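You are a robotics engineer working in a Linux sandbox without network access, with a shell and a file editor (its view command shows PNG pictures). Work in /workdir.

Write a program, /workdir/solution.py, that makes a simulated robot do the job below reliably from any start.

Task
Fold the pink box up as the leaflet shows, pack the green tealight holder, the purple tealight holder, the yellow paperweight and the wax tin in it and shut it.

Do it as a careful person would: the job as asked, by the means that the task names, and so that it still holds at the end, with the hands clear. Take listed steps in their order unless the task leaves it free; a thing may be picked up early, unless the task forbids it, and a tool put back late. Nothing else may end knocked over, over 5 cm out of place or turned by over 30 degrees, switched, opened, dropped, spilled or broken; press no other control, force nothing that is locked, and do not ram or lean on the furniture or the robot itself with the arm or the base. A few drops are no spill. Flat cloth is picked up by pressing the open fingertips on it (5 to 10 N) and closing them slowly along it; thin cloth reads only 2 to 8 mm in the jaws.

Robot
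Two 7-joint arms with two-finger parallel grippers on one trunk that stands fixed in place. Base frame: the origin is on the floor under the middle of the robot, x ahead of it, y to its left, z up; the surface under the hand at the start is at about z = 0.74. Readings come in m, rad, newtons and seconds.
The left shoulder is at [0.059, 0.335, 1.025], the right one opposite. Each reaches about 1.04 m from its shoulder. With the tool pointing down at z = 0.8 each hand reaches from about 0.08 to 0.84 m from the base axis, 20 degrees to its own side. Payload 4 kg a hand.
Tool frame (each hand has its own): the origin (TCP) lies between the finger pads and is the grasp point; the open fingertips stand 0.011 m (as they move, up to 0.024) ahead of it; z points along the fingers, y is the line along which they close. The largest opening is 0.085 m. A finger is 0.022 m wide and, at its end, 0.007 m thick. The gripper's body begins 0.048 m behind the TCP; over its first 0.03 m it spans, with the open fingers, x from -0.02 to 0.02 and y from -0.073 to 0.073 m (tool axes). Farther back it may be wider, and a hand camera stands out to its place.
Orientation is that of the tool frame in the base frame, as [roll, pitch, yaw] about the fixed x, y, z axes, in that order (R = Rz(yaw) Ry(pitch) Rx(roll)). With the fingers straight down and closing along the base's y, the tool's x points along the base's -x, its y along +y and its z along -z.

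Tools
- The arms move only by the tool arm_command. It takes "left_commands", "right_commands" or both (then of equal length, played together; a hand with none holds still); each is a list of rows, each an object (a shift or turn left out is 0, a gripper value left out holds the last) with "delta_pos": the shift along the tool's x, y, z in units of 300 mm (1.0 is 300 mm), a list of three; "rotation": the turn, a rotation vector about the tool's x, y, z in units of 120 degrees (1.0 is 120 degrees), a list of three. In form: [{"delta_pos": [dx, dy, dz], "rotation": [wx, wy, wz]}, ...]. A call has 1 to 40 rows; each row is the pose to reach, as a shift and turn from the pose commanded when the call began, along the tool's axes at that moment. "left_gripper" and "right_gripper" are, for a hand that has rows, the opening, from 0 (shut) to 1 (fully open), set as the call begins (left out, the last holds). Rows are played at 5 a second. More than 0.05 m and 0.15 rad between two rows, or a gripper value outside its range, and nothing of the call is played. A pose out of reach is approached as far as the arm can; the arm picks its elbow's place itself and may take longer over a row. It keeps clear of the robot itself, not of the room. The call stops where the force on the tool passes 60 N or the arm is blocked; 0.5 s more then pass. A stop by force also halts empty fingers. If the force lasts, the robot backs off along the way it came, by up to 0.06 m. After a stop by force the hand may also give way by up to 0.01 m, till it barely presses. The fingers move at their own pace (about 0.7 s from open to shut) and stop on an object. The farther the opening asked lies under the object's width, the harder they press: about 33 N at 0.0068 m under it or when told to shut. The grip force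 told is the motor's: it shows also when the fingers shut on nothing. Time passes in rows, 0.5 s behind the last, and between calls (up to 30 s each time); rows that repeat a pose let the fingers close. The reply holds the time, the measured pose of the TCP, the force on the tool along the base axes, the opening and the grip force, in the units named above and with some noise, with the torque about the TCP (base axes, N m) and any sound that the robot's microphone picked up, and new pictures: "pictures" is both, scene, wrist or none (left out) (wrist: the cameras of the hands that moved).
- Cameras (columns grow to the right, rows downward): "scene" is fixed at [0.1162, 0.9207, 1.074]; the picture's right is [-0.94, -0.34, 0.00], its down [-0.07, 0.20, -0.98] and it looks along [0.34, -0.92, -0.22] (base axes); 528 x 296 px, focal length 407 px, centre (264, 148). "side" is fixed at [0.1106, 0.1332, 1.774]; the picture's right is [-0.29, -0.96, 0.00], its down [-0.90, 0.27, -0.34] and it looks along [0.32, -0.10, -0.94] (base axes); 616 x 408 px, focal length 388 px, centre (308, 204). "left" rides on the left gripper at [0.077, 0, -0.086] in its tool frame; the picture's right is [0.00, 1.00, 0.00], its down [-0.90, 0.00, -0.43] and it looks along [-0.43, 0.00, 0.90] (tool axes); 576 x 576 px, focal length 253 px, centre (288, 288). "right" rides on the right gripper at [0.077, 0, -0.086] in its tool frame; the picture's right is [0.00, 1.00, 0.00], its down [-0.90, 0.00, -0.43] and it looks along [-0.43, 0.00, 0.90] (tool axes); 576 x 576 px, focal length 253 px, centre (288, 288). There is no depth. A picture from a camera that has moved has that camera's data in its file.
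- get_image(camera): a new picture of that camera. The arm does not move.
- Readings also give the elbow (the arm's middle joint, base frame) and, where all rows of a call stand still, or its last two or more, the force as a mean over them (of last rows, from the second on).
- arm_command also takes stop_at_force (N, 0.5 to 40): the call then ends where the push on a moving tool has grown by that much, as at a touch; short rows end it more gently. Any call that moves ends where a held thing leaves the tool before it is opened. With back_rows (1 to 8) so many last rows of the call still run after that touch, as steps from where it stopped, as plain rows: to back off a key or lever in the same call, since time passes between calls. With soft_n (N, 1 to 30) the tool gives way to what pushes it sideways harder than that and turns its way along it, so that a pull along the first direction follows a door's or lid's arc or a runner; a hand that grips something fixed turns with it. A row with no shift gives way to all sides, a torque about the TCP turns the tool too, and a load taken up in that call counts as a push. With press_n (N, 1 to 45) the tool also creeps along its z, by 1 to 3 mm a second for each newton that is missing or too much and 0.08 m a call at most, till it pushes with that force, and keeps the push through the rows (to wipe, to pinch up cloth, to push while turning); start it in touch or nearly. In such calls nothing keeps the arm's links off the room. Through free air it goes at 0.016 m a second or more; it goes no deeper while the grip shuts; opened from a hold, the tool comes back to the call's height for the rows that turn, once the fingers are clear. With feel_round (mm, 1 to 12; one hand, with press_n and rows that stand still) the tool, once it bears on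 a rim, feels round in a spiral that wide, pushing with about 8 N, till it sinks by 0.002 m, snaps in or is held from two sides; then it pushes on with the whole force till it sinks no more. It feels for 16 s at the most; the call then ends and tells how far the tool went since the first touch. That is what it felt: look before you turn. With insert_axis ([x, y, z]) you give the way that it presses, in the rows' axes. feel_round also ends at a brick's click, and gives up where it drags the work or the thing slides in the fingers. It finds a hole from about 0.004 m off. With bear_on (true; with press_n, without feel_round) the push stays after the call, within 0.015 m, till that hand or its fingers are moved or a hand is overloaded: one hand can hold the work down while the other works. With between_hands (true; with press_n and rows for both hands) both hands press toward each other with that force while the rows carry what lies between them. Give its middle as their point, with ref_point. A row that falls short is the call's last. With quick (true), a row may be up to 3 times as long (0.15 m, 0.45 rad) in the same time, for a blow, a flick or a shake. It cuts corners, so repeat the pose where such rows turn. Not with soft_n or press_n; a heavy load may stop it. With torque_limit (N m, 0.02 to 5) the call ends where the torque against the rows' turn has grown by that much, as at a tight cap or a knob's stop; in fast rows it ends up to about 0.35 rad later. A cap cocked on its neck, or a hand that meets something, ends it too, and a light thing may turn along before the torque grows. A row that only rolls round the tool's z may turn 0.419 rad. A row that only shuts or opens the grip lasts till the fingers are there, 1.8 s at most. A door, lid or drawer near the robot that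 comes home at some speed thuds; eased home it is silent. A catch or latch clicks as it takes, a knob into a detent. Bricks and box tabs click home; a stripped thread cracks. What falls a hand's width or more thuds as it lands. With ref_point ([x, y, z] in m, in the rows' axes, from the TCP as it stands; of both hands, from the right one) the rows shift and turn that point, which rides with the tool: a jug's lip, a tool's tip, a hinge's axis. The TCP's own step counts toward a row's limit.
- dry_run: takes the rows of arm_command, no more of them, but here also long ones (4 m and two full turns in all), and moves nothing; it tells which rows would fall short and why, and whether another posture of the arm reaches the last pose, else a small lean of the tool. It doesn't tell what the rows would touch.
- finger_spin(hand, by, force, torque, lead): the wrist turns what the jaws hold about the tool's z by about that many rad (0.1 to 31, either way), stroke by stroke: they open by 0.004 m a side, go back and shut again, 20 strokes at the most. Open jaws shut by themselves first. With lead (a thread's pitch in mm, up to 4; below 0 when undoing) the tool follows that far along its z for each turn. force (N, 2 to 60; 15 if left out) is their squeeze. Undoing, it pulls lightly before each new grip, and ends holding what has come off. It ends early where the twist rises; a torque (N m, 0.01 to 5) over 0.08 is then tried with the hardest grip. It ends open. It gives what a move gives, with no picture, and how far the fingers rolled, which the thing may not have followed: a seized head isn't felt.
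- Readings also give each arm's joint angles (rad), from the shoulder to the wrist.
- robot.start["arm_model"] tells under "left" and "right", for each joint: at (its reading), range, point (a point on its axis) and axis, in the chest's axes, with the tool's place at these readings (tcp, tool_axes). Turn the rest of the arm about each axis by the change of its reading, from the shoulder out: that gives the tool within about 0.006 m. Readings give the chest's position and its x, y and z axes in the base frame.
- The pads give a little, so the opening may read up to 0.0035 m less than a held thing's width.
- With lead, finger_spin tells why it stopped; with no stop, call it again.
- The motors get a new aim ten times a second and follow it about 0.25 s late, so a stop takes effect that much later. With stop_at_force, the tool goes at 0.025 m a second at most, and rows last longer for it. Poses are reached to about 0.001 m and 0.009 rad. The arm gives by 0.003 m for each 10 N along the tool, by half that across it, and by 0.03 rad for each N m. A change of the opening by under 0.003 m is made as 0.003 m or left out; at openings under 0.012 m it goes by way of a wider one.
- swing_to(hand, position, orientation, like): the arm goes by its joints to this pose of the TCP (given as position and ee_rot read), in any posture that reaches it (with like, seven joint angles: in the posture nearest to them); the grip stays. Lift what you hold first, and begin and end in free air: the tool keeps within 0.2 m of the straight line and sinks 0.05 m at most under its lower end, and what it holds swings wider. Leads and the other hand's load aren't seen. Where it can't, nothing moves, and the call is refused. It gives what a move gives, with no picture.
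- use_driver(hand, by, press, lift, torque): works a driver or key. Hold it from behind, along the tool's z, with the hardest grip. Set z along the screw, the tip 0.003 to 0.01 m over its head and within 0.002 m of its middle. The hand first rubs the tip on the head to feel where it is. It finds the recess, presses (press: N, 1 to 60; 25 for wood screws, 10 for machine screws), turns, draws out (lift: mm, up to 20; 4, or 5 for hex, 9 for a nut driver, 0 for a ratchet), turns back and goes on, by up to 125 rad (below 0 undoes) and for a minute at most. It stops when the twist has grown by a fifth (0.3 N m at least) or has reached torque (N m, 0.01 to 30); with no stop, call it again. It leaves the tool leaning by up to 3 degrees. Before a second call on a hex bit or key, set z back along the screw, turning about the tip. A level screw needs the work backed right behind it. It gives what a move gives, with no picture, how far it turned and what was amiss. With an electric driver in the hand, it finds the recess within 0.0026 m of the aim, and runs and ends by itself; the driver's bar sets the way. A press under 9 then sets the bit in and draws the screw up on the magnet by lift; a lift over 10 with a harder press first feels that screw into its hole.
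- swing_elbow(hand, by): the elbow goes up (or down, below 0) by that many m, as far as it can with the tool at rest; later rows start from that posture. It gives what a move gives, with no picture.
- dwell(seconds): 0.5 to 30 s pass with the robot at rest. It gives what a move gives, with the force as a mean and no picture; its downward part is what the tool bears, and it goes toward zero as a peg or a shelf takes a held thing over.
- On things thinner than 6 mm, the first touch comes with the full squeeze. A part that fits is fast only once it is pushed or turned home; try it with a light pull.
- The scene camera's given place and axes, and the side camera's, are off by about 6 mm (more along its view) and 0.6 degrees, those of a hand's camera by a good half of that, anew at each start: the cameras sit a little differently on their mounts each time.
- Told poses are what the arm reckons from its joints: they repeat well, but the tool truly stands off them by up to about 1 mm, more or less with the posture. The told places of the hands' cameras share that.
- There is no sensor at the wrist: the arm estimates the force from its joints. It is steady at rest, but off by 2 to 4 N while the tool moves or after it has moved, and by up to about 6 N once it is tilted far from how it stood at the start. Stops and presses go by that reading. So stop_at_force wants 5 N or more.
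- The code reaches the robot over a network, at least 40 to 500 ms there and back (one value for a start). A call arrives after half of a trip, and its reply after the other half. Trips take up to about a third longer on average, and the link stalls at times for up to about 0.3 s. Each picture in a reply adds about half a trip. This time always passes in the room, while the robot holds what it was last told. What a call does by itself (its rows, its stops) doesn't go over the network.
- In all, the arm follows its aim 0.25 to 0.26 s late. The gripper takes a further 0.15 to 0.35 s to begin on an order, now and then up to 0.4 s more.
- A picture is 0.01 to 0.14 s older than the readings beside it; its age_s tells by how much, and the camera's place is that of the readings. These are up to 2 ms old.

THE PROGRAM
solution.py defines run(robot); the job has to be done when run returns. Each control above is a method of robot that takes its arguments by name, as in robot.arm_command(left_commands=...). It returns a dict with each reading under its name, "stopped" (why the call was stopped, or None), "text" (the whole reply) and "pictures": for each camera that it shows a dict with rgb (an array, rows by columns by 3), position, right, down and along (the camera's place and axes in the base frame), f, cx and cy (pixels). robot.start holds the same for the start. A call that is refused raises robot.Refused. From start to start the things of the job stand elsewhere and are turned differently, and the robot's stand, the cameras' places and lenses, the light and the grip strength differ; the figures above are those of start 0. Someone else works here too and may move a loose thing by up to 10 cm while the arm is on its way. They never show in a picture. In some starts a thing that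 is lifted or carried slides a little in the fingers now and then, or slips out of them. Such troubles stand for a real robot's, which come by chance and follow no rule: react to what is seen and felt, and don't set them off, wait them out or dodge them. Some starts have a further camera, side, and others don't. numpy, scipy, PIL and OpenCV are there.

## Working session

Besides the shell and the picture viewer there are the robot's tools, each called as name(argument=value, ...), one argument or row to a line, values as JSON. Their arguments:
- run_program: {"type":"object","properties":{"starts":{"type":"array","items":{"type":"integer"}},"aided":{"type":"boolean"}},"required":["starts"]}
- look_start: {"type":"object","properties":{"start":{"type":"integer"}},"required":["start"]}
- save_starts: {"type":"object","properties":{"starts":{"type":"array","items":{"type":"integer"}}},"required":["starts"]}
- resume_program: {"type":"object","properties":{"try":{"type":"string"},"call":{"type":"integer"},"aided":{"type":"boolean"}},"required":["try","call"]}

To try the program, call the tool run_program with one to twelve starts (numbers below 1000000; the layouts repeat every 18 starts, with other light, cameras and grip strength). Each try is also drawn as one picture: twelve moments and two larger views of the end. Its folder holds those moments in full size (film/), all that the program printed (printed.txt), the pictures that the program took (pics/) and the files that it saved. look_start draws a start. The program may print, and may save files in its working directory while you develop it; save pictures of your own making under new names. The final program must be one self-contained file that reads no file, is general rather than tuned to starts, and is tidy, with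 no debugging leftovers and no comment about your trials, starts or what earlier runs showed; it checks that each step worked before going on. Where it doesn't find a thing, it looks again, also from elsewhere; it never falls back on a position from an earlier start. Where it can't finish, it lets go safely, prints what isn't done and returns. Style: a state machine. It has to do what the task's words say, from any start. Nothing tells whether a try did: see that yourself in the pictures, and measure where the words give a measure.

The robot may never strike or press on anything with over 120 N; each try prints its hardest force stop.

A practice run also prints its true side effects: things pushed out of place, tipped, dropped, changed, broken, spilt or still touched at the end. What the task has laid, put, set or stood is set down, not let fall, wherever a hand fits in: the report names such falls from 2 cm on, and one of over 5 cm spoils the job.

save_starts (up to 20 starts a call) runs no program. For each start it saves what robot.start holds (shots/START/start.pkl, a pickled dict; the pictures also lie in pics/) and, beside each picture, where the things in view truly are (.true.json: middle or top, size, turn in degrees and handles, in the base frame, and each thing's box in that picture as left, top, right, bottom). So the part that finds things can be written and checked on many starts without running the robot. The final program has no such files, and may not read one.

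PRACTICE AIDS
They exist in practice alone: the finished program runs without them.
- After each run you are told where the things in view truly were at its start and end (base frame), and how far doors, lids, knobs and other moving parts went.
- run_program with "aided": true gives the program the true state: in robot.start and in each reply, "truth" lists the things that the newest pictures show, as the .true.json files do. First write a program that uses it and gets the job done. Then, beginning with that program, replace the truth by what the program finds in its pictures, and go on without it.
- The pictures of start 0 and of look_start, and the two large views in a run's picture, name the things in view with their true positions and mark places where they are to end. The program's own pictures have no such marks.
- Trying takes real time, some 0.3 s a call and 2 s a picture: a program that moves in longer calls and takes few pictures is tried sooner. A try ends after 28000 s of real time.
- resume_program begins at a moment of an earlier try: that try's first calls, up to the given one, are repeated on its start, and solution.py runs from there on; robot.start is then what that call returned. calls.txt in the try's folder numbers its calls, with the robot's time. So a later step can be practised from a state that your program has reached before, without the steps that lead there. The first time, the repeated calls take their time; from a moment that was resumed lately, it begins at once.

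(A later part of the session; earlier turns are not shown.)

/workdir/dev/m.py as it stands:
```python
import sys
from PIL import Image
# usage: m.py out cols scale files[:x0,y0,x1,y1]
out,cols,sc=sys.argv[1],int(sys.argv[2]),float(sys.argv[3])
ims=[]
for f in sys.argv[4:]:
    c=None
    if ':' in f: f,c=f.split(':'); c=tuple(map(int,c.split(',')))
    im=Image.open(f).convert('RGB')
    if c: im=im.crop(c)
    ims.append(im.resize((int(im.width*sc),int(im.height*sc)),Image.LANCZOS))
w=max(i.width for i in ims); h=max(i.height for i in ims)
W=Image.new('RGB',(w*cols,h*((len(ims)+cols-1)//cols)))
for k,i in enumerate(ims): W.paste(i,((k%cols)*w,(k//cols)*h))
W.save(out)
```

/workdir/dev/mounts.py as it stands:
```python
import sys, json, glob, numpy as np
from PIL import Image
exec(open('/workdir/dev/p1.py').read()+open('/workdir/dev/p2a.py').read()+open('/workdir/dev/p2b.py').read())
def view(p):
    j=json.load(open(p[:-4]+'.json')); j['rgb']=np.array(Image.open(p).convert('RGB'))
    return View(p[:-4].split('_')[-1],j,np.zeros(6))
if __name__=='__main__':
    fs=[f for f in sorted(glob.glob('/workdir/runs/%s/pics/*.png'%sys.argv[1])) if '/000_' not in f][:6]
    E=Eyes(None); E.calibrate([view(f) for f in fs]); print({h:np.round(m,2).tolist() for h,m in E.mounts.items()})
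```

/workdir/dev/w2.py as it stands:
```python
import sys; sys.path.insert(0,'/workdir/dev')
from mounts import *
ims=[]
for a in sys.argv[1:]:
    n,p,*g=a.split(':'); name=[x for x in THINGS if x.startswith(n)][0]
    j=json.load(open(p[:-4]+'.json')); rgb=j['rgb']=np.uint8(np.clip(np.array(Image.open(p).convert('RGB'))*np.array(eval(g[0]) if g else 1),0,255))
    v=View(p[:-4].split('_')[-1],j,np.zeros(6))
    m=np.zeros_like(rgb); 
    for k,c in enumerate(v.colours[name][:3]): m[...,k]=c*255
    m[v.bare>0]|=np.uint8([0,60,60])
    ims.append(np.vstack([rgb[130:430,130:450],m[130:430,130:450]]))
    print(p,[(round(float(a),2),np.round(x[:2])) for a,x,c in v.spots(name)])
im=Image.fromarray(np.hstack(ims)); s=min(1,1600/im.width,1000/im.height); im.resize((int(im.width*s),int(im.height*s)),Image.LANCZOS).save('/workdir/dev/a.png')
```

View /workdir/dev/a.png

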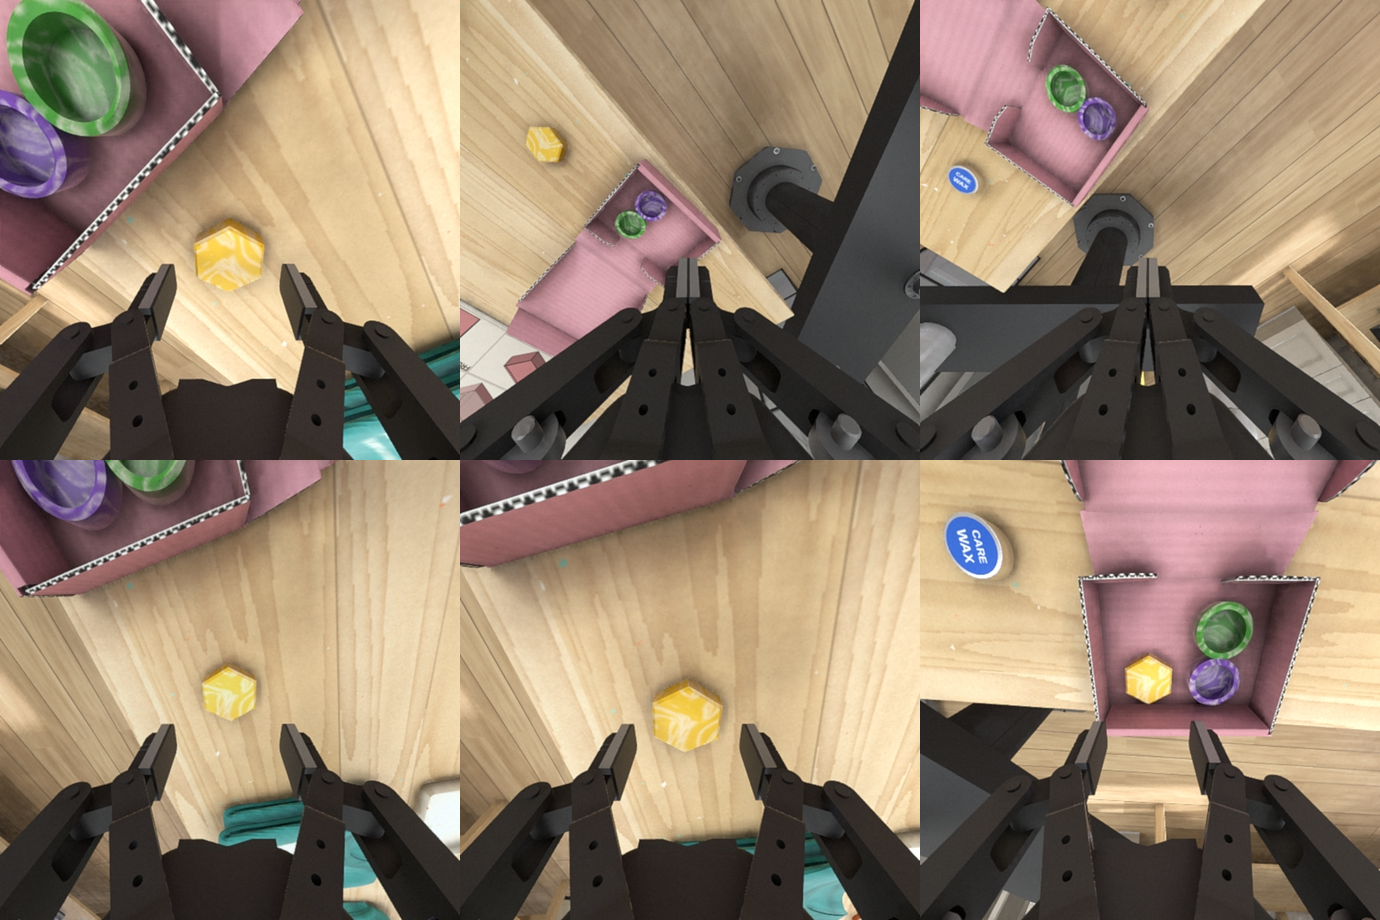

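View /workdir/dev/b.png

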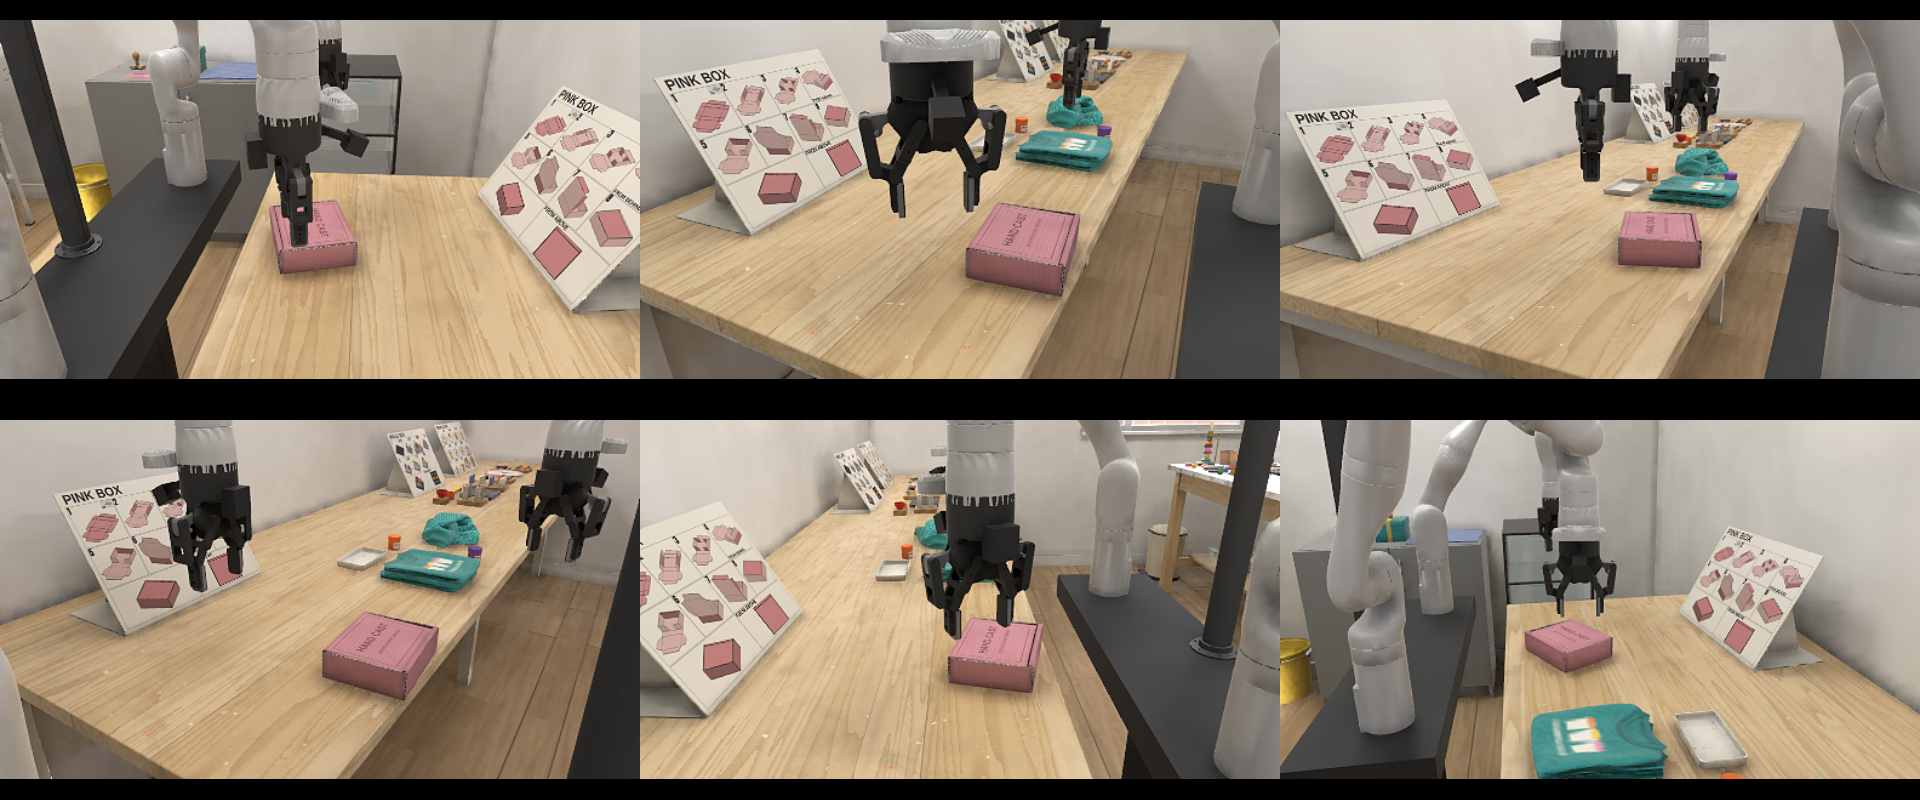

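run_program(
  starts=[69,70,71,72,73,74],
)

```text
start 69: the program ran to its end; ended at 1058 s after 442 calls; force stops 0; side effects: none; picture: runs/074_start69/film.png
truly, at the start (base frame, m): pink box middle [0.578, 0.003, 0.741], turned -51.0 degrees; green tealight holder middle [0.419, 0.12, 0.751], turned -158.0 degrees; pink box inside top [0.579, 0.005, 0.743], turned -51.0 degrees; purple tealight holder middle [0.774, -0.147, 0.751], turned -26.0 degrees; yellow paperweight middle [0.743, -0.251, 0.749], turned -99.0 degrees; wax tin middle [0.445, 0.229, 0.749], turned 24.0 degrees; pink box left back ear middle [0.581, 0.15, 0.741], turned to 0.0 degrees (shut 90.0, open 0.0); pink box left side middle [0.507, 0.089, 0.741], turned to 0.0 degrees (shut 90.0, open 0.0); pink box right front ear middle [0.573, -0.144, 0.741], turned to -0.0 degrees (shut 90.0, open 0.0); pink box left lid wing middle [0.661, 0.202, 0.741], turned to 0.0 degrees (shut 90.0, open 0.0); pink box inner wall middle [0.461, -0.093, 0.741], turned to -0.0 degrees (shut 90.0, open 0.0); pink box wall top middle [0.482, -0.075, 0.741], turned to -0.0 degrees (shut 90.0, open 0.0); pink box front wall middle [0.503, -0.058, 0.741], turned to -0.0 degrees (shut 90.0, open 0.0); pink box left front ear middle [0.432, 0.027, 0.741], turned to -0.0 degrees (shut 90.0, open 0.0); pink box right side middle [0.648, -0.082, 0.741], turned to 0.0 degrees (shut 90.0, open 0.0); pink box back wall middle [0.652, 0.065, 0.741], turned to -0.0 degrees (shut 90.0, open 0.0)
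truly, at the end (base frame, m): pink box middle [0.497, -0.066, 0.741], turned -51.0 degrees; green tealight holder middle [0.54, -0.077, 0.754], turned -134.0 degrees; pink box inside top [0.499, -0.065, 0.743], turned -51.0 degrees; purple tealight holder middle [0.498, -0.111, 0.754], turned 43.0 degrees; yellow paperweight middle [0.458, -0.056, 0.752], turned 38.0 degrees; wax tin middle [0.498, -0.022, 0.752], turned 30.0 degrees; pink box left back ear middle [0.513, 0.023, 0.766], turned to 89.8 degrees (shut 90.0, open 0.0); pink box right front ear middle [0.481, -0.154, 0.766], turned to 89.6 degrees (shut 90.0, open 0.0); pink box left lid wing middle [0.446, -0.001, 0.771], turned to 87.8 degrees (shut 90.0, open 0.0); pink box left side middle [0.442, 0.001, 0.766], turned to 89.3 degrees (shut 90.0, open 0.0); pink box wall top middle [0.444, -0.11, 0.791], turned to 87.3 degrees (shut 90.0, open 0.0); pink box right lid wing middle [0.551, -0.129, 0.771], turned to 88.8 degrees (shut 90.0, open 0.0); pink box right side middle [0.552, -0.133, 0.766], turned to 89.3 degrees (shut 90.0, open 0.0); pink box front wall middle [0.442, -0.112, 0.766], turned to 89.4 degrees (shut 90.0, open 0.0); pink box inner wall middle [0.447, -0.107, 0.767], turned to 91.8 degrees (shut 90.0, open 0.0); pink box lid flap middle [0.45, -0.105, 0.768], turned to 89.5 degrees (shut 90.0, open 0.0)
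truly, parts that move: pink box left back ear turns from 90 (shut) to 0 (open) degrees: 0 at the start, -2.8 to 162.1 on the way, 89.8 at the end; pink box left side turns from 90 (shut) to 0 (open) degrees: 0 at the start, 0 to 136.1 on the way, 89.3 at the end; pink box right front ear turns from 90 (shut) to 0 (open) degrees: -0 at the start, -1.2 to 161.2 on the way, 89.6 at the end; pink box left lid wing turns from 90 (shut) to 0 (open) degrees: 0 at the start, 0 to 170.6 on the way, 87.8 at the end; pink box inner wall turns from 90 (shut) to 0 (open) degrees: -0 at the start, -0 to 138.8 on the way, 91.8 at the end; pink box wall top turns from 90 (shut) to 0 (open) degrees: -0 at the start, -0 to 89.6 on the way, 87.3 at the end; pink box front wall turns from 90 (shut) to 0 (open) degrees: -0 at the start, -0.1 to 90.6 on the way, 89.4 at the end; pink box left front ear turns from 90 (shut) to 0 (open) degrees: -0 at the start, -2.9 to 163.4 on the way, 89.6 at the end
Could not pack the purple tealight holder: the purple tealight holder does not lie in its place.
The box is folded, packed and shut.

start 70: the program ran to its end; ended at 1126 s after 421 calls; force stops 0; side effects: none; picture: runs/074_start70/film.png
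truly, at the start (base frame, m): pink box middle [0.379, -0.019, 0.741], turned -78.0 degrees; green tealight holder middle [0.386, 0.25, 0.751], turned -91.0 degrees; pink box inside top [0.38, -0.018, 0.743], turned -78.0 degrees; purple tealight holder middle [0.32, -0.228, 0.751], turned 24.0 degrees; yellow paperweight middle [0.538, -0.286, 0.749], turned 35.0 degrees; wax tin middle [0.522, 0.274, 0.749], turned 165.0 degrees; pink box left lid wing middle [0.544, 0.119, 0.741], turned to 0.0 degrees (shut 90.0, open 0.0); pink box left back ear middle [0.449, 0.11, 0.741], turned to 0.0 degrees (shut 90.0, open 0.0); pink box right side middle [0.402, -0.127, 0.741], turned to 0.0 degrees (shut 90.0, open 0.0); pink box left side middle [0.356, 0.09, 0.741], turned to 0.0 degrees (shut 90.0, open 0.0); pink box right back ear middle [0.496, -0.107, 0.741], turned to 0.0 degrees (shut 90.0, open 0.0); pink box right front ear middle [0.307, -0.147, 0.741], turned to -0.0 degrees (shut 90.0, open 0.0); pink box lid middle [0.562, 0.021, 0.741], turned to -0.0 degrees (shut 90.0, open 0.0); pink box back wall middle [0.473, 0.002, 0.741], turned to -0.0 degrees (shut 90.0, open 0.0); pink box lid flap middle [0.646, 0.039, 0.741], turned to 0.0 degrees (shut 90.0, open 0.0); pink box right lid wing middle [0.586, -0.077, 0.741], turned to 0.0 degrees (shut 90.0, open 0.0)
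truly, at the end (base frame, m): pink box middle [0.366, -0.018, 0.741], turned -77.0 degrees; green tealight holder middle [0.401, -0.042, 0.754], turned -93.0 degrees; pink box inside top [0.368, -0.017, 0.743], turned -77.0 degrees; purple tealight holder middle [0.348, -0.058, 0.754], turned 36.0 degrees; yellow paperweight middle [0.337, 0.01, 0.752], turned 73.0 degrees; wax tin middle [0.389, 0.025, 0.752], turned 164.0 degrees; pink box right side middle [0.386, -0.102, 0.766], turned to 89.3 degrees (shut 90.0, open 0.0); pink box right lid wing middle [0.387, -0.097, 0.77], turned to 90.8 degrees (shut 90.0, open 0.0); pink box left back ear middle [0.42, 0.055, 0.766], turned to 89.6 degrees (shut 90.0, open 0.0); pink box left lid wing middle [0.35, 0.063, 0.77], turned to 90.6 degrees (shut 90.0, open 0.0); pink box left side middle [0.347, 0.067, 0.766], turned to 89.3 degrees (shut 90.0, open 0.0); folded teal t-shirt middle [0.396, -0.495, 0.771], turned -89.0 degrees; pink box right front ear middle [0.312, -0.089, 0.766], turned to 89.6 degrees (shut 90.0, open 0.0); folded teal t-shirt middle [0.399, -0.491, 0.75], turned -91.0 degrees; pink box right back ear middle [0.446, -0.06, 0.766], turned to 90.0 degrees (shut 90.0, open 0.0); pink box back wall middle [0.436, -0.002, 0.766], turned to 89.6 degrees (shut 90.0, open 0.0)
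truly, parts that move: pink box left lid wing turns from 90 (shut) to 0 (open) degrees: 0 at the start, 0 to 171.1 on the way, 90.6 at the end; pink box left back ear turns from 90 (shut) to 0 (open) degrees: 0 at the start, -3.3 to 162.2 on the way, 89.6 at the end; pink box right side turns from 90 (shut) to 0 (open) degrees: 0 at the start, 0 to 135.3 on the way, 89.3 at the end; pink box left side turns from 90 (shut) to 0 (open) degrees: 0 at the start, 0 to 136.3 on the way, 89.3 at the end; pink box right back ear turns from 90 (shut) to 0 (open) degrees: 0 at the start, -1.6 to 161.8 on the way, 90 at the end; pink box right front ear turns from 90 (shut) to 0 (open) degrees: -0 at the start, -1.6 to 159.9 on the way, 89.6 at the end; pink box lid turns from 90 (shut) to 0 (open) degrees: -0 at the start, -0.2 to 91.9 on the way, 91.9 at the end; pink box back wall turns from 90 (shut) to 0 (open) degrees: -0 at the start, -1.2 to 90.5 on the way, 89.6 at the end
The box is folded, packed and shut.

start 71: the program ran to its end; ended at 1067 s after 480 calls; force stops 0; side effects: none; picture: runs/074_start71/film.png
truly, at the start (base frame, m): pink box middle [0.443, -0.035, 0.741], turned -88.0 degrees; green tealight holder middle [0.702, 0.163, 0.751], turned -57.0 degrees; pink box inside top [0.444, -0.035, 0.743], turned -88.0 degrees; purple tealight holder middle [0.342, -0.276, 0.751], turned 19.0 degrees; yellow paperweight middle [0.496, -0.208, 0.749], turned -26.0 degrees; wax tin middle [0.51, 0.189, 0.749], turned 103.0 degrees; pink box right side middle [0.446, -0.146, 0.741], turned to 0.0 degrees (shut 90.0, open 0.0); pink box right back ear middle [0.541, -0.143, 0.741], turned to 0.0 degrees (shut 90.0, open 0.0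); pink box right front ear middle [0.348, -0.148, 0.741], turned to -0.0 degrees (shut 90.0, open 0.0); pink box right lid wing middle [0.636, -0.13, 0.741], turned to 0.0 degrees (shut 90.0, open 0.0); pink box left side middle [0.439, 0.077, 0.741], turned to 0.0 degrees (shut 90.0, open 0.0); pink box back wall middle [0.539, -0.032, 0.741], turned to -0.0 degrees (shut 90.0, open 0.0); pink box left back ear middle [0.535, 0.079, 0.741], turned to 0.0 degrees (shut 90.0, open 0.0); pink box left front ear middle [0.342, 0.074, 0.741], turned to -0.0 degrees (shut 90.0, open 0.0); pink box lid middle [0.63, -0.029, 0.741], turned to -0.0 degrees (shut 90.0, open 0.0); pink box front wall middle [0.346, -0.037, 0.741], turned to -0.0 degrees (shut 90.0, open 0.0)
truly, at the end (base frame, m): pink box middle [0.37, -0.029, 0.741], turned -91.0 degrees; green tealight holder middle [0.398, -0.062, 0.754], turned -74.0 degrees; pink box inside top [0.372, -0.029, 0.743], turned -91.0 degrees; purple tealight holder middle [0.343, -0.06, 0.754], turned 34.0 degrees; yellow paperweight middle [0.347, 0.008, 0.752], turned 0.0 degrees; wax tin middle [0.399, 0.006, 0.752], turned 101.0 degrees; pink box right lid wing middle [0.372, -0.111, 0.77], turned to 88.6 degrees (shut 90.0, open 0.0); pink box right side middle [0.369, -0.115, 0.766], turned to 89.3 degrees (shut 90.0, open 0.0); pink box left lid wing middle [0.374, 0.054, 0.771], turned to 88.2 degrees (shut 90.0, open 0.0); pink box left side middle [0.371, 0.058, 0.766], turned to 89.3 degrees (shut 90.0, open 0.0); folded teal t-shirt middle [0.446, -0.495, 0.771], turned -89.0 degrees; pink box right back ear middle [0.437, -0.089, 0.766], turned to 89.5 degrees (shut 90.0, open 0.0); pink box left back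 ear middle [0.439, 0.03, 0.766], turned to 89.5 degrees (shut 90.0, open 0.0); folded teal t-shirt middle [0.449, -0.49, 0.75], turned -91.0 degrees; pink box left front ear middle [0.302, 0.03, 0.766], turned to 89.6 degrees (shut 90.0, open 0.0); pink box right front ear middle [0.301, -0.085, 0.766], turned to 89.6 degrees (shut 90.0, open 0.0)
truly, parts that move: pink box right side turns from 90 (shut) to 0 (open) degrees: 0 at the start, 0 to 135.5 on the way, 89.3 at the end; pink box right back ear turns from 90 (shut) to 0 (open) degrees: 0 at the start, -2 to 160.8 on the way, 89.5 at the end; pink box right front ear turns from 90 (shut) to 0 (open) degrees: -0 at the start, -2 to 163.8 on the way, 89.6 at the end; pink box right lid wing turns from 90 (shut) to 0 (open) degrees: 0 at the start, 0 to 170.5 on the way, 88.6 at the end; pink box left side turns from 90 (shut) to 0 (open) degrees: 0 at the start, 0 to 135.7 on the way, 89.3 at the end; pink box back wall turns from 90 (shut) to 0 (open) degrees: -0 at the start, -1.2 to 90.5 on the way, 89.2 at the end; pink box left back ear turns from 90 (shut) to 0 (open) degrees: 0 at the start, -2.3 to 162.4 on the way, 89.5 at the end; pink box left front ear turns from 90 (shut) to 0 (open) degrees: -0 at the start, -2.3 to 161.1 on the way, 89.6 at the end
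Could not pack the green tealight holder: the green tealight holder is not between the fingers.
Could not pack the yellow paperweight: the yellow paperweight is not between the fingers.
The box is folded, packed and shut.

start 72: the program ran to its end; ended at 968 s after 411 calls; force stops 0; side effects: none; picture: runs/074_start72/film.png
truly, at the start (base frame, m): pink box middle [0.583, 0.092, 0.741], turned 104.0 degrees; green tealight holder middle [0.56, 0.36, 0.751], turned -7.0 degrees; pink box inside top [0.581, 0.092, 0.743], turned 104.0 degrees; purple tealight holder middle [0.29, -0.112, 0.751], turned -128.0 degrees; yellow paperweight middle [0.519, -0.205, 0.749], turned -38.0 degrees; wax tin middle [0.361, 0.289, 0.749], turned 115.0 degrees; pink box right side middle [0.555, 0.2, 0.741], turned to 0.0 degrees (shut 90.0, open 0.0); pink box left back ear middle [0.518, -0.039, 0.741], turned to 0.0 degrees (shut 90.0, open 0.0); pink box right front ear middle [0.65, 0.224, 0.741], turned to -0.0 degrees (shut 90.0, open 0.0); pink box left lid wing middle [0.423, -0.052, 0.741], turned to 0.0 degrees (shut 90.0, open 0.0); pink box left side middle [0.61, -0.016, 0.741], turned to 0.0 degrees (shut 90.0, open 0.0); pink box right back ear middle [0.463, 0.176, 0.741], turned to 0.0 degrees (shut 90.0, open 0.0); pink box back wall middle [0.49, 0.068, 0.741], turned to -0.0 degrees (shut 90.0, open 0.0); pink box lid middle [0.402, 0.046, 0.741], turned to 0.0 degrees (shut 90.0, open 0.0); pink box left front ear middle [0.705, 0.009, 0.741], turned to -0.0 degrees (shut 90.0, open 0.0); pink box front wall middle [0.676, 0.116, 0.741], turned to -0.0 degrees (shut 90.0, open 0.0)
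truly, at the end (base frame, m): pink box middle [0.581, 0.09, 0.741], turned 105.0 degrees; green tealight holder middle [0.546, 0.116, 0.754], turned -67.0 degrees; pink box inside top [0.579, 0.09, 0.743], turned 105.0 degrees; purple tealight holder middle [0.598, 0.13, 0.754], turned -114.0 degrees; yellow paperweight middle [0.612, 0.063, 0.752], turned -47.0 degrees; wax tin middle [0.562, 0.048, 0.752], turned 100.0 degrees; pink box left back ear middle [0.53, 0.015, 0.766], turned to 89.7 degrees (shut 90.0, open 0.0); pink box right side middle [0.558, 0.174, 0.766], turned to 89.3 degrees (shut 90.0, open 0.0); pink box right lid wing middle [0.557, 0.168, 0.77], turned to 90.6 degrees (shut 90.0, open 0.0); pink box left lid wing middle [0.6, 0.01, 0.77], turned to 90.7 degrees (shut 90.0, open 0.0); pink box left side middle [0.603, 0.006, 0.766], turned to 89.3 degrees (shut 90.0, open 0.0); pink box right back ear middle [0.499, 0.13, 0.766], turned to 89.7 degrees (shut 90.0, open 0.0); pink box back wall middle [0.512, 0.072, 0.766], turned to 90.2 degrees (shut 90.0, open 0.0); pink box right front ear middle [0.632, 0.163, 0.766], turned to 89.6 degrees (shut 90.0, open 0.0); pink box lid middle [0.576, 0.089, 0.789], turned to 91.5 degrees (shut 90.0, open 0.0); folded teal t-shirt middle [0.396, -0.445, 0.771], turned -89.0 degrees
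truly, parts that move: pink box right side turns from 90 (shut) to 0 (open) degrees: 0 at the start, 0 to 136.1 on the way, 89.3 at the end; pink box left back ear turns from 90 (shut) to 0 (open) degrees: 0 at the start, -1.5 to 161.8 on the way, 89.7 at the end; pink box right front ear turns from 90 (shut) to 0 (open) degrees: -0 at the start, -2.9 to 161.1 on the way, 89.6 at the end; pink box left lid wing turns from 90 (shut) to 0 (open) degrees: 0 at the start, 0 to 172 on the way, 90.7 at the end; pink box left side turns from 90 (shut) to 0 (open) degrees: 0 at the start, 0 to 135.2 on the way, 89.3 at the end; pink box right back ear turns from 90 (shut) to 0 (open) degrees: 0 at the start, -2.9 to 162.3 on the way, 89.7 at the end; pink box back wall turns from 90 (shut) to 0 (open) degrees: -0 at the start, -1 to 91 on the way, 90.2 at the end; pink box lid turns from 90 (shut) to 0 (open) degrees: 0 at the start, -0.3 to 91.5 on the way, 91.5 at the end
The box is folded, packed and shut.

start 73: the program ran to its end; ended at 873 s after 420 calls; force stops 0; side effects: none; picture: runs/074_start73/film.png
truly, at the start (base frame, m): pink box middle [0.383, -0.089, 0.741], turned -72.0 degrees; green tealight holder middle [0.327, 0.182, 0.751], turned -39.0 degrees; pink box inside top [0.385, -0.089, 0.743], turned -72.0 degrees; purple tealight holder middle [0.329, -0.328, 0.751], turned -175.0 degrees; yellow paperweight middle [0.472, -0.32, 0.749], turned -117.0 degrees; wax tin middle [0.45, 0.141, 0.749], turned 143.0 degrees; pink box left lid wing middle [0.533, 0.065, 0.741], turned to 0.0 degrees (shut 90.0, open 0.0); pink box left back ear middle [0.44, 0.046, 0.741], turned to 0.0 degrees (shut 90.0, open 0.0);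 pink box lid middle [0.561, -0.031, 0.741], turned to -0.0 degrees (shut 90.0, open 0.0); pink box lid flap middle [0.643, -0.005, 0.741], turned to 0.0 degrees (shut 90.0, open 0.0); pink box right side middle [0.417, -0.195, 0.741], turned to 0.0 degrees (shut 90.0, open 0.0); pink box back wall middle [0.474, -0.06, 0.741], turned to -0.0 degrees (shut 90.0, open 0.0); pink box right back ear middle [0.508, -0.165, 0.741], turned to 0.0 degrees (shut 90.0, open 0.0); pink box right front ear middle [0.325, -0.225, 0.741], turned to -0.0 degrees (shut 90.0, open 0.0); pink box left side middle [0.348, 0.016, 0.741], turned to 0.0 degrees (shut 90.0, open 0.0); pink box right lid wing middle [0.595, -0.126, 0.741], turned to 0.0 degrees (shut 90.0, open 0.0)
truly, at the end (base frame, m): pink box middle [0.374, -0.094, 0.741], turned -74.0 degrees; green tealight holder middle [0.413, -0.117, 0.754], turned -24.0 degrees; pink box inside top [0.376, -0.093, 0.743], turned -74.0 degrees; purple tealight holder middle [0.36, -0.131, 0.754], turned -159.0 degrees; yellow paperweight middle [0.343, -0.067, 0.752], turned -104.0 degrees; wax tin middle [0.396, -0.052, 0.752], turned 145.0 degrees; pink box right lid wing middle [0.401, -0.172, 0.771], turned to 88.5 degrees (shut 90.0, open 0.0); pink box right side middle [0.399, -0.177, 0.766], turned to 89.3 degrees (shut 90.0, open 0.0); folded teal t-shirt middle [0.396, -0.545, 0.771], turned -89.0 degrees; pink box left back ear middle [0.423, -0.018, 0.766], turned to 89.5 degrees (shut 90.0, open 0.0); pink box left lid wing middle [0.355, -0.013, 0.771], turned to 88.1 degrees (shut 90.0, open 0.0); pink box left side middle [0.35, -0.01, 0.766], turned to 89.3 degrees (shut 90.0, open 0.0); folded teal t-shirt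 middle [0.399, -0.54, 0.75], turned -91.0 degrees; pink box right front ear middle [0.325, -0.168, 0.766], turned to 89.6 degrees (shut 90.0, open 0.0); pink box right back ear middle [0.457, -0.131, 0.766], turned to 89.5 degrees (shut 90.0, open 0.0); pink box back wall middle [0.444, -0.073, 0.766], turned to 88.4 degrees (shut 90.0, open 0.0)
truly, parts that move: pink box left lid wing turns from 90 (shut) to 0 (open) degrees: 0 at the start, 0 to 169.8 on the way, 88.1 at the end; pink box left back ear turns from 90 (shut) to 0 (open) degrees: 0 at the start, -3.4 to 161.9 on the way, 89.5 at the end; pink box lid turns from 90 (shut) to 0 (open) degrees: -0 at the start, -0.2 to 92.4 on the way, 92.4 at the end; pink box lid flap turns from 90 (shut) to 0 (open) degrees: 0 at the start, 0 to 112.7 on the way, 87.5 at the end; pink box right side turns from 90 (shut) to 0 (open) degrees: 0 at the start, 0 to 134.7 on the way, 89.3 at the end; pink box back wall turns from 90 (shut) to 0 (open) degrees: -0 at the start, -1.4 to 90.5 on the way, 88.4 at the end; pink box right back ear turns from 90 (shut) to 0 (open) degrees: 0 at the start, -0.9 to 159.6 on the way, 89.5 at the end; pink box right front ear turns from 90 (shut) to 0 (open) degrees: -0 at the start, -0.9 to 162.1 on the way, 89.6 at the end
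The box is folded, packed and shut.

start 74: the program ran to its end; ended at 1066 s after 430 calls; force stops 0; side effects: none; picture: runs/074_start74/film.png
truly, at the start (base frame, m): pink box middle [0.41, -0.066, 0.741], turned -101.0 degrees; green tealight holder middle [0.596, 0.108, 0.751], turned -48.0 degrees; pink box inside top [0.412, -0.067, 0.743], turned -101.0 degrees; purple tealight holder middle [0.511, -0.382, 0.751], turned -146.0 degrees; yellow paperweight middle [0.322, -0.398, 0.749], turned -61.0 degrees; wax tin middle [0.29, 0.157, 0.749], turned 48.0 degrees; white tray middle [0.589, -0.6, 0.749], turned -90.0 degrees; folded teal t-shirt middle [0.396, -0.595, 0.771], turned -89.0 degrees; folded teal t-shirt middle [0.399, -0.59, 0.75], turned -91.0 degrees; pink box left front ear middle [0.336, 0.061, 0.741], turned to -0.0 degrees (shut 90.0, open 0.0); pink box left side middle [0.432, 0.043, 0.741], turned to 0.0 degrees (shut 90.0, open 0.0); pink box front wall middle [0.316, -0.048, 0.741], turned to -0.0 degrees (shut 90.0, open 0.0); pink box right lid wing middle [0.578, -0.202, 0.741], turned to 0.0 degrees (shut 90.0, open 0.0); pink box wall top middle [0.289, -0.042, 0.741], turned to -0.0 degrees (shut 90.0, open 0.0); pink box right back ear middle [0.483, -0.194, 0.741], turned to 0.0 degrees (shut 90.0, open 0.0); pink box inner wall middle [0.262, -0.037, 0.741], turned to 0.0 degrees (shut 90.0, open 0.0)
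truly, at the end (base frame, m): pink box middle [0.406, -0.067, 0.741], turned -102.0 degrees; green tealight holder middle [0.429, -0.105, 0.754], turned -60.0 degrees; pink box inside top [0.407, -0.067, 0.743], turned -102.0 degrees; purple tealight holder middle [0.376, -0.095, 0.754], turned -98.0 degrees; yellow paperweight middle [0.391, -0.028, 0.752], turned -72.0 degrees; wax tin middle [0.447, -0.04, 0.752], turned 52.0 degrees; pink box left side middle [0.423, 0.018, 0.766], turned to 89.3 degrees (shut 90.0, open 0.0); pink box right lid wing middle [0.391, -0.148, 0.77], turned to 90.0 degrees (shut 90.0, open 0.0); pink box right side middle [0.388, -0.152, 0.766], turned to 89.3 degrees (shut 90.0, open 0.0); pink box left lid wing middle [0.424, 0.013, 0.77], turned to 90.1 degrees (shut 90.0, open 0.0); pink box right back ear middle [0.46, -0.139, 0.766], turned to 89.8 degrees (shut 90.0, open 0.0); pink box left front ear middle [0.35, 0.003, 0.766], turned to 89.6 degrees (shut 90.0, open 0.0); pink box left back ear middle [0.485, -0.023, 0.766], turned to 89.8 degrees (shut 90.0, open 0.0); pink box right front ear middle [0.327, -0.109, 0.766], turned to 89.6 degrees (shut 90.0, open 0.0); pink box wall top middle [0.339, -0.053, 0.791], turned to 86.5 degrees (shut 90.0, open 0.0); pink box lid middle [0.41, -0.068, 0.789], turned to 91.2 degrees (shut 90.0, open 0.0)
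truly, parts that move: pink box left front ear turns from 90 (shut) to 0 (open) degrees: -0 at the start, -2.4 to 162.4 on the way, 89.6 at the end; pink box left side turns from 90 (shut) to 0 (open) degrees: 0 at the start, 0 to 135.8 on the way, 89.3 at the end; pink box front wall turns from 90 (shut) to 0 (open) degrees: -0 at the start, -0.1 to 90.6 on the way, 89.4 at the end; pink box right lid wing turns from 90 (shut) to 0 (open) degrees: 0 at the start, 0 to 172 on the way, 90 at the end; pink box wall top turns from 90 (shut) to 0 (open) degrees: -0 at the start, -0 to 89.1 on the way, 86.5 at the end; pink box right back ear turns from 90 (shut) to 0 (open) degrees: 0 at the start, -3.5 to 161.5 on the way, 89.8 at the end; pink box inner wall turns from 90 (shut) to 0 (open) degrees: 0 at the start, 0 to 136.7 on the way, 92.6 at the end; pink box left back ear turns from 90 (shut) to 0 (open) degrees: 0 at the start, -2.4 to 161.2 on the way, 89.8 at the end
The box is folded, packed and shut.
```

```bash
cd /workdir && for s in 69 71; do echo == $s; python3 - $s <<'E'
import sys,glob
d='runs/074_start'+sys.argv[1]
L=[l.split() for l in open(d+'/calls.txt') if l[0].isdigit()]
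F=[f for f in sorted(glob.glob(d+'/pics/*.png')) if '/000_' not in f]
k=0; out=[]
for l in L:
    if l[3]=='get_image': out.append('[%s:%s]'%(l[0],F[k].split('/')[-1][:-4])); k+=1
    else: out.append(l[3][0])
print(''.join(out[315:]))
E
done; python3 dev/m.py dev/b.png 3 1.0 runs/074_start*/film/11_*.png
```

```text
== 69
sa[318:365_left]a[320:367_left]aaaaa[326:374_left]aaaaaa[333:381_left]aaaa[338:386_right]a[340:388_right]aaaaa[346:395_right]aaaaaa[353:402_right]aaaassa[361:410_left][362:411_right]ssa[366:416_left][367:417_right]aasa[372:422_right]a[374:424_right]aaaaa[380:430_right]aaaaaa[387:438_right]aasa[392:443_left]a[394:445_left]aaaaa[400:451_left]aaaaaa[407:458_left]aaa[411:463_left]aaaasa[418:470_right]aaaaaasaa[428:480_right]aaaaaaaaaaa[440:493_right]aa
== 71
asa[319:366_left]a[321:368_left]aaaaaaaaassa[334:382_left][335:383_right]ssa[339:387_left][340:388_right]aasa[345:394_left]a[347:396_left]aaaaa[353:402_left]aaaaaa[360:409_left]aasa[365:415_right]a[367:417_right]aaaaa[373:423_right]aaaaaa[380:430_right]aaa[384:434_right]a[386:436_right]aaaaaaaaassa[399:450_left][400:451_right]ssa[404:456_left][405:457_right]aasa[410:462_right]a[412:464_right]aaaaa[418:470_right]aaaaaa[425:477_right]aaa[429:481_left]a[431:484_left]aaaaa[437:490_left]aaaaaa[444:497_left]aasa[449:503_left]aaaasa[456:510_right]aaaaaasaa[466:520_right]aaaaaaaaaaa[478:533_right]aa
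```

View /workdir/dev/b.png

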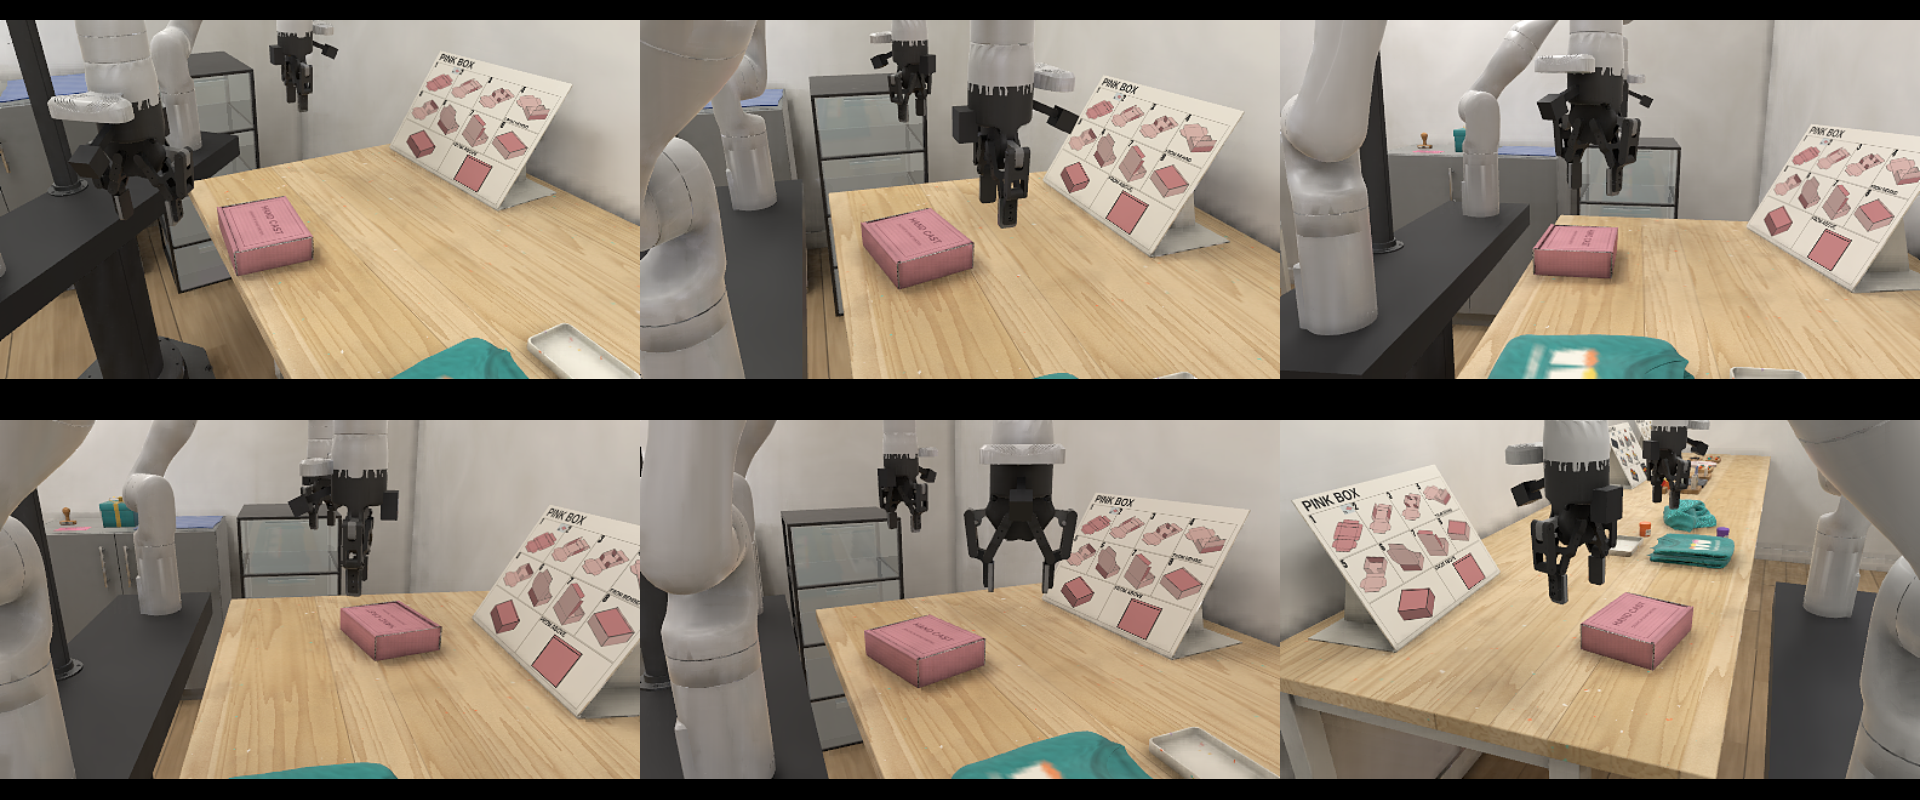

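```bash
cd /workdir && P=runs/074_start69/pics; Q=runs/074_start71/pics; python3 dev/m.py dev/a.png 4 0.72 $P/395_right.png $P/402_right.png $P/424_right.png $P/438_right.png $Q/368_left.png $Q/394_left.png $Q/436_right.png $Q/462_right.png
```

```text
(no output)
```

View /workdir/dev/a.png

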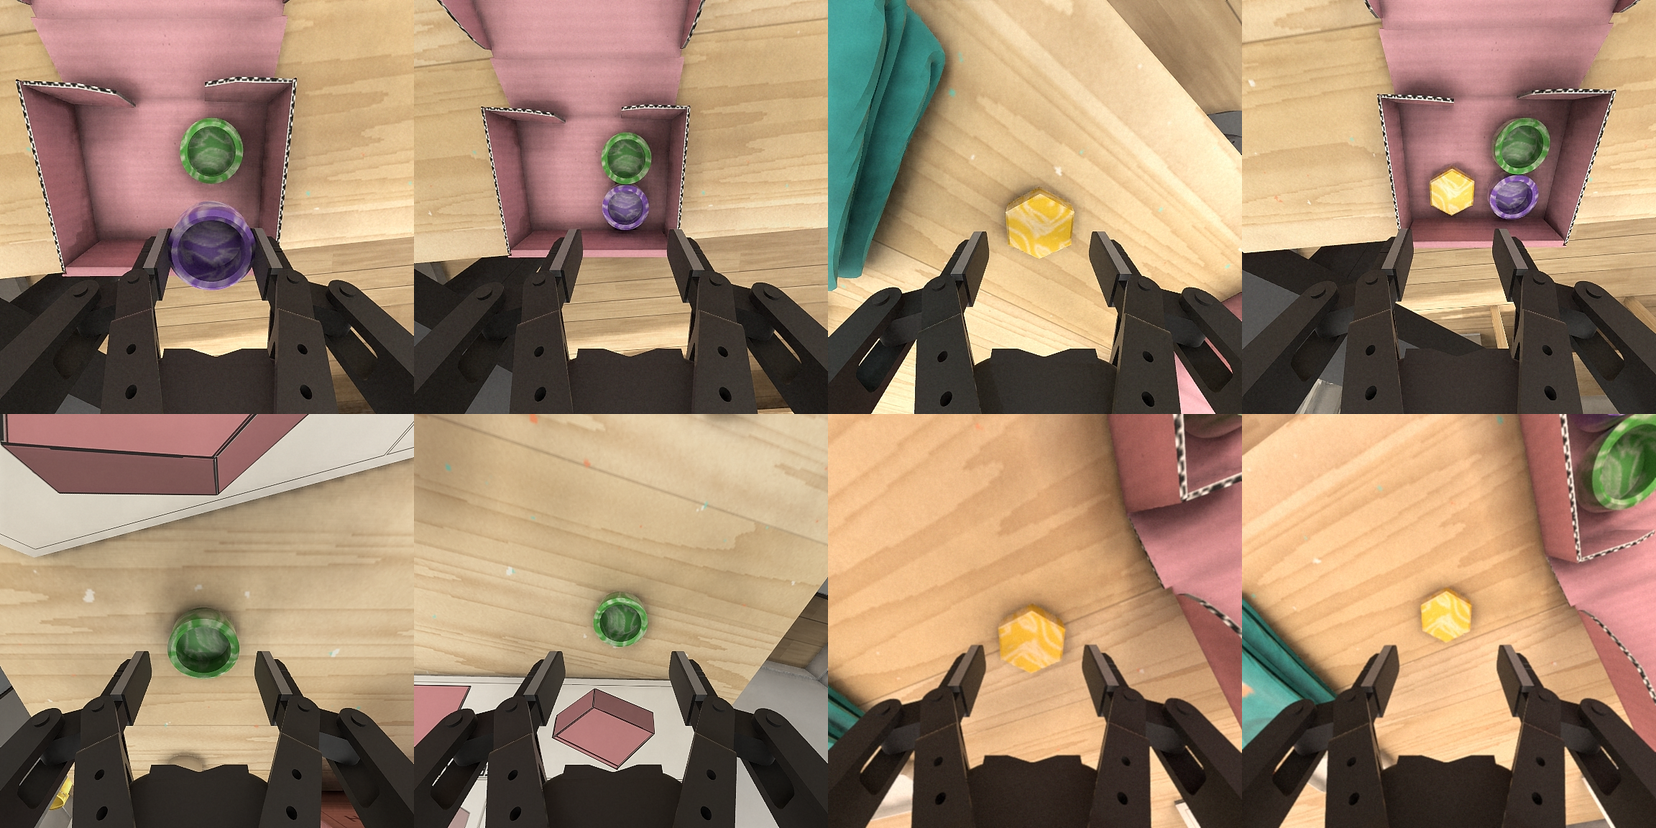

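```bash
cd /workdir && P=runs/074_start69/pics; python3 dev/w2.py pur:$P/402_right.png pur:$P/411_right.png pur:$P/438_right.png pur:$P/388_right.png; python3 -c "
from PIL import Image; import numpy as np
a=np.array(Image.open('$P/402_right.png').convert('RGB'))
for x in range(258,332,4): print(x,a[288,x],end='; ')"
```

```text
runs/074_start69/pics/402_right.png [(1.16, array([ 507., -111.]))]
runs/074_start69/pics/411_right.png [(0.62, array([ 503., -107.]))]
runs/074_start69/pics/438_right.png [(0.91, array([ 510., -115.]))]
runs/074_start69/pics/388_right.png [(0.88, array([ 771., -150.]))]
258 [151 106 107]; 262 [174 138 175]; 266 [162 136 175]; 270 [72 56 83]; 274 [76 58 93]; 278 [ 95  75 113]; 282 [110  88 130]; 286 [139 116 151]; 290 [157 135 167]; 294 [159 139 170]; 298 [152 132 164]; 302 [109  86 131]; 306 [101  81 124]; 310 [ 90  71 109]; 314 [83 67 97]; 318 [68 44 94]; 322 [133 106 146]; 326 [122  92 120]; 330 [104  70  73]; 
```

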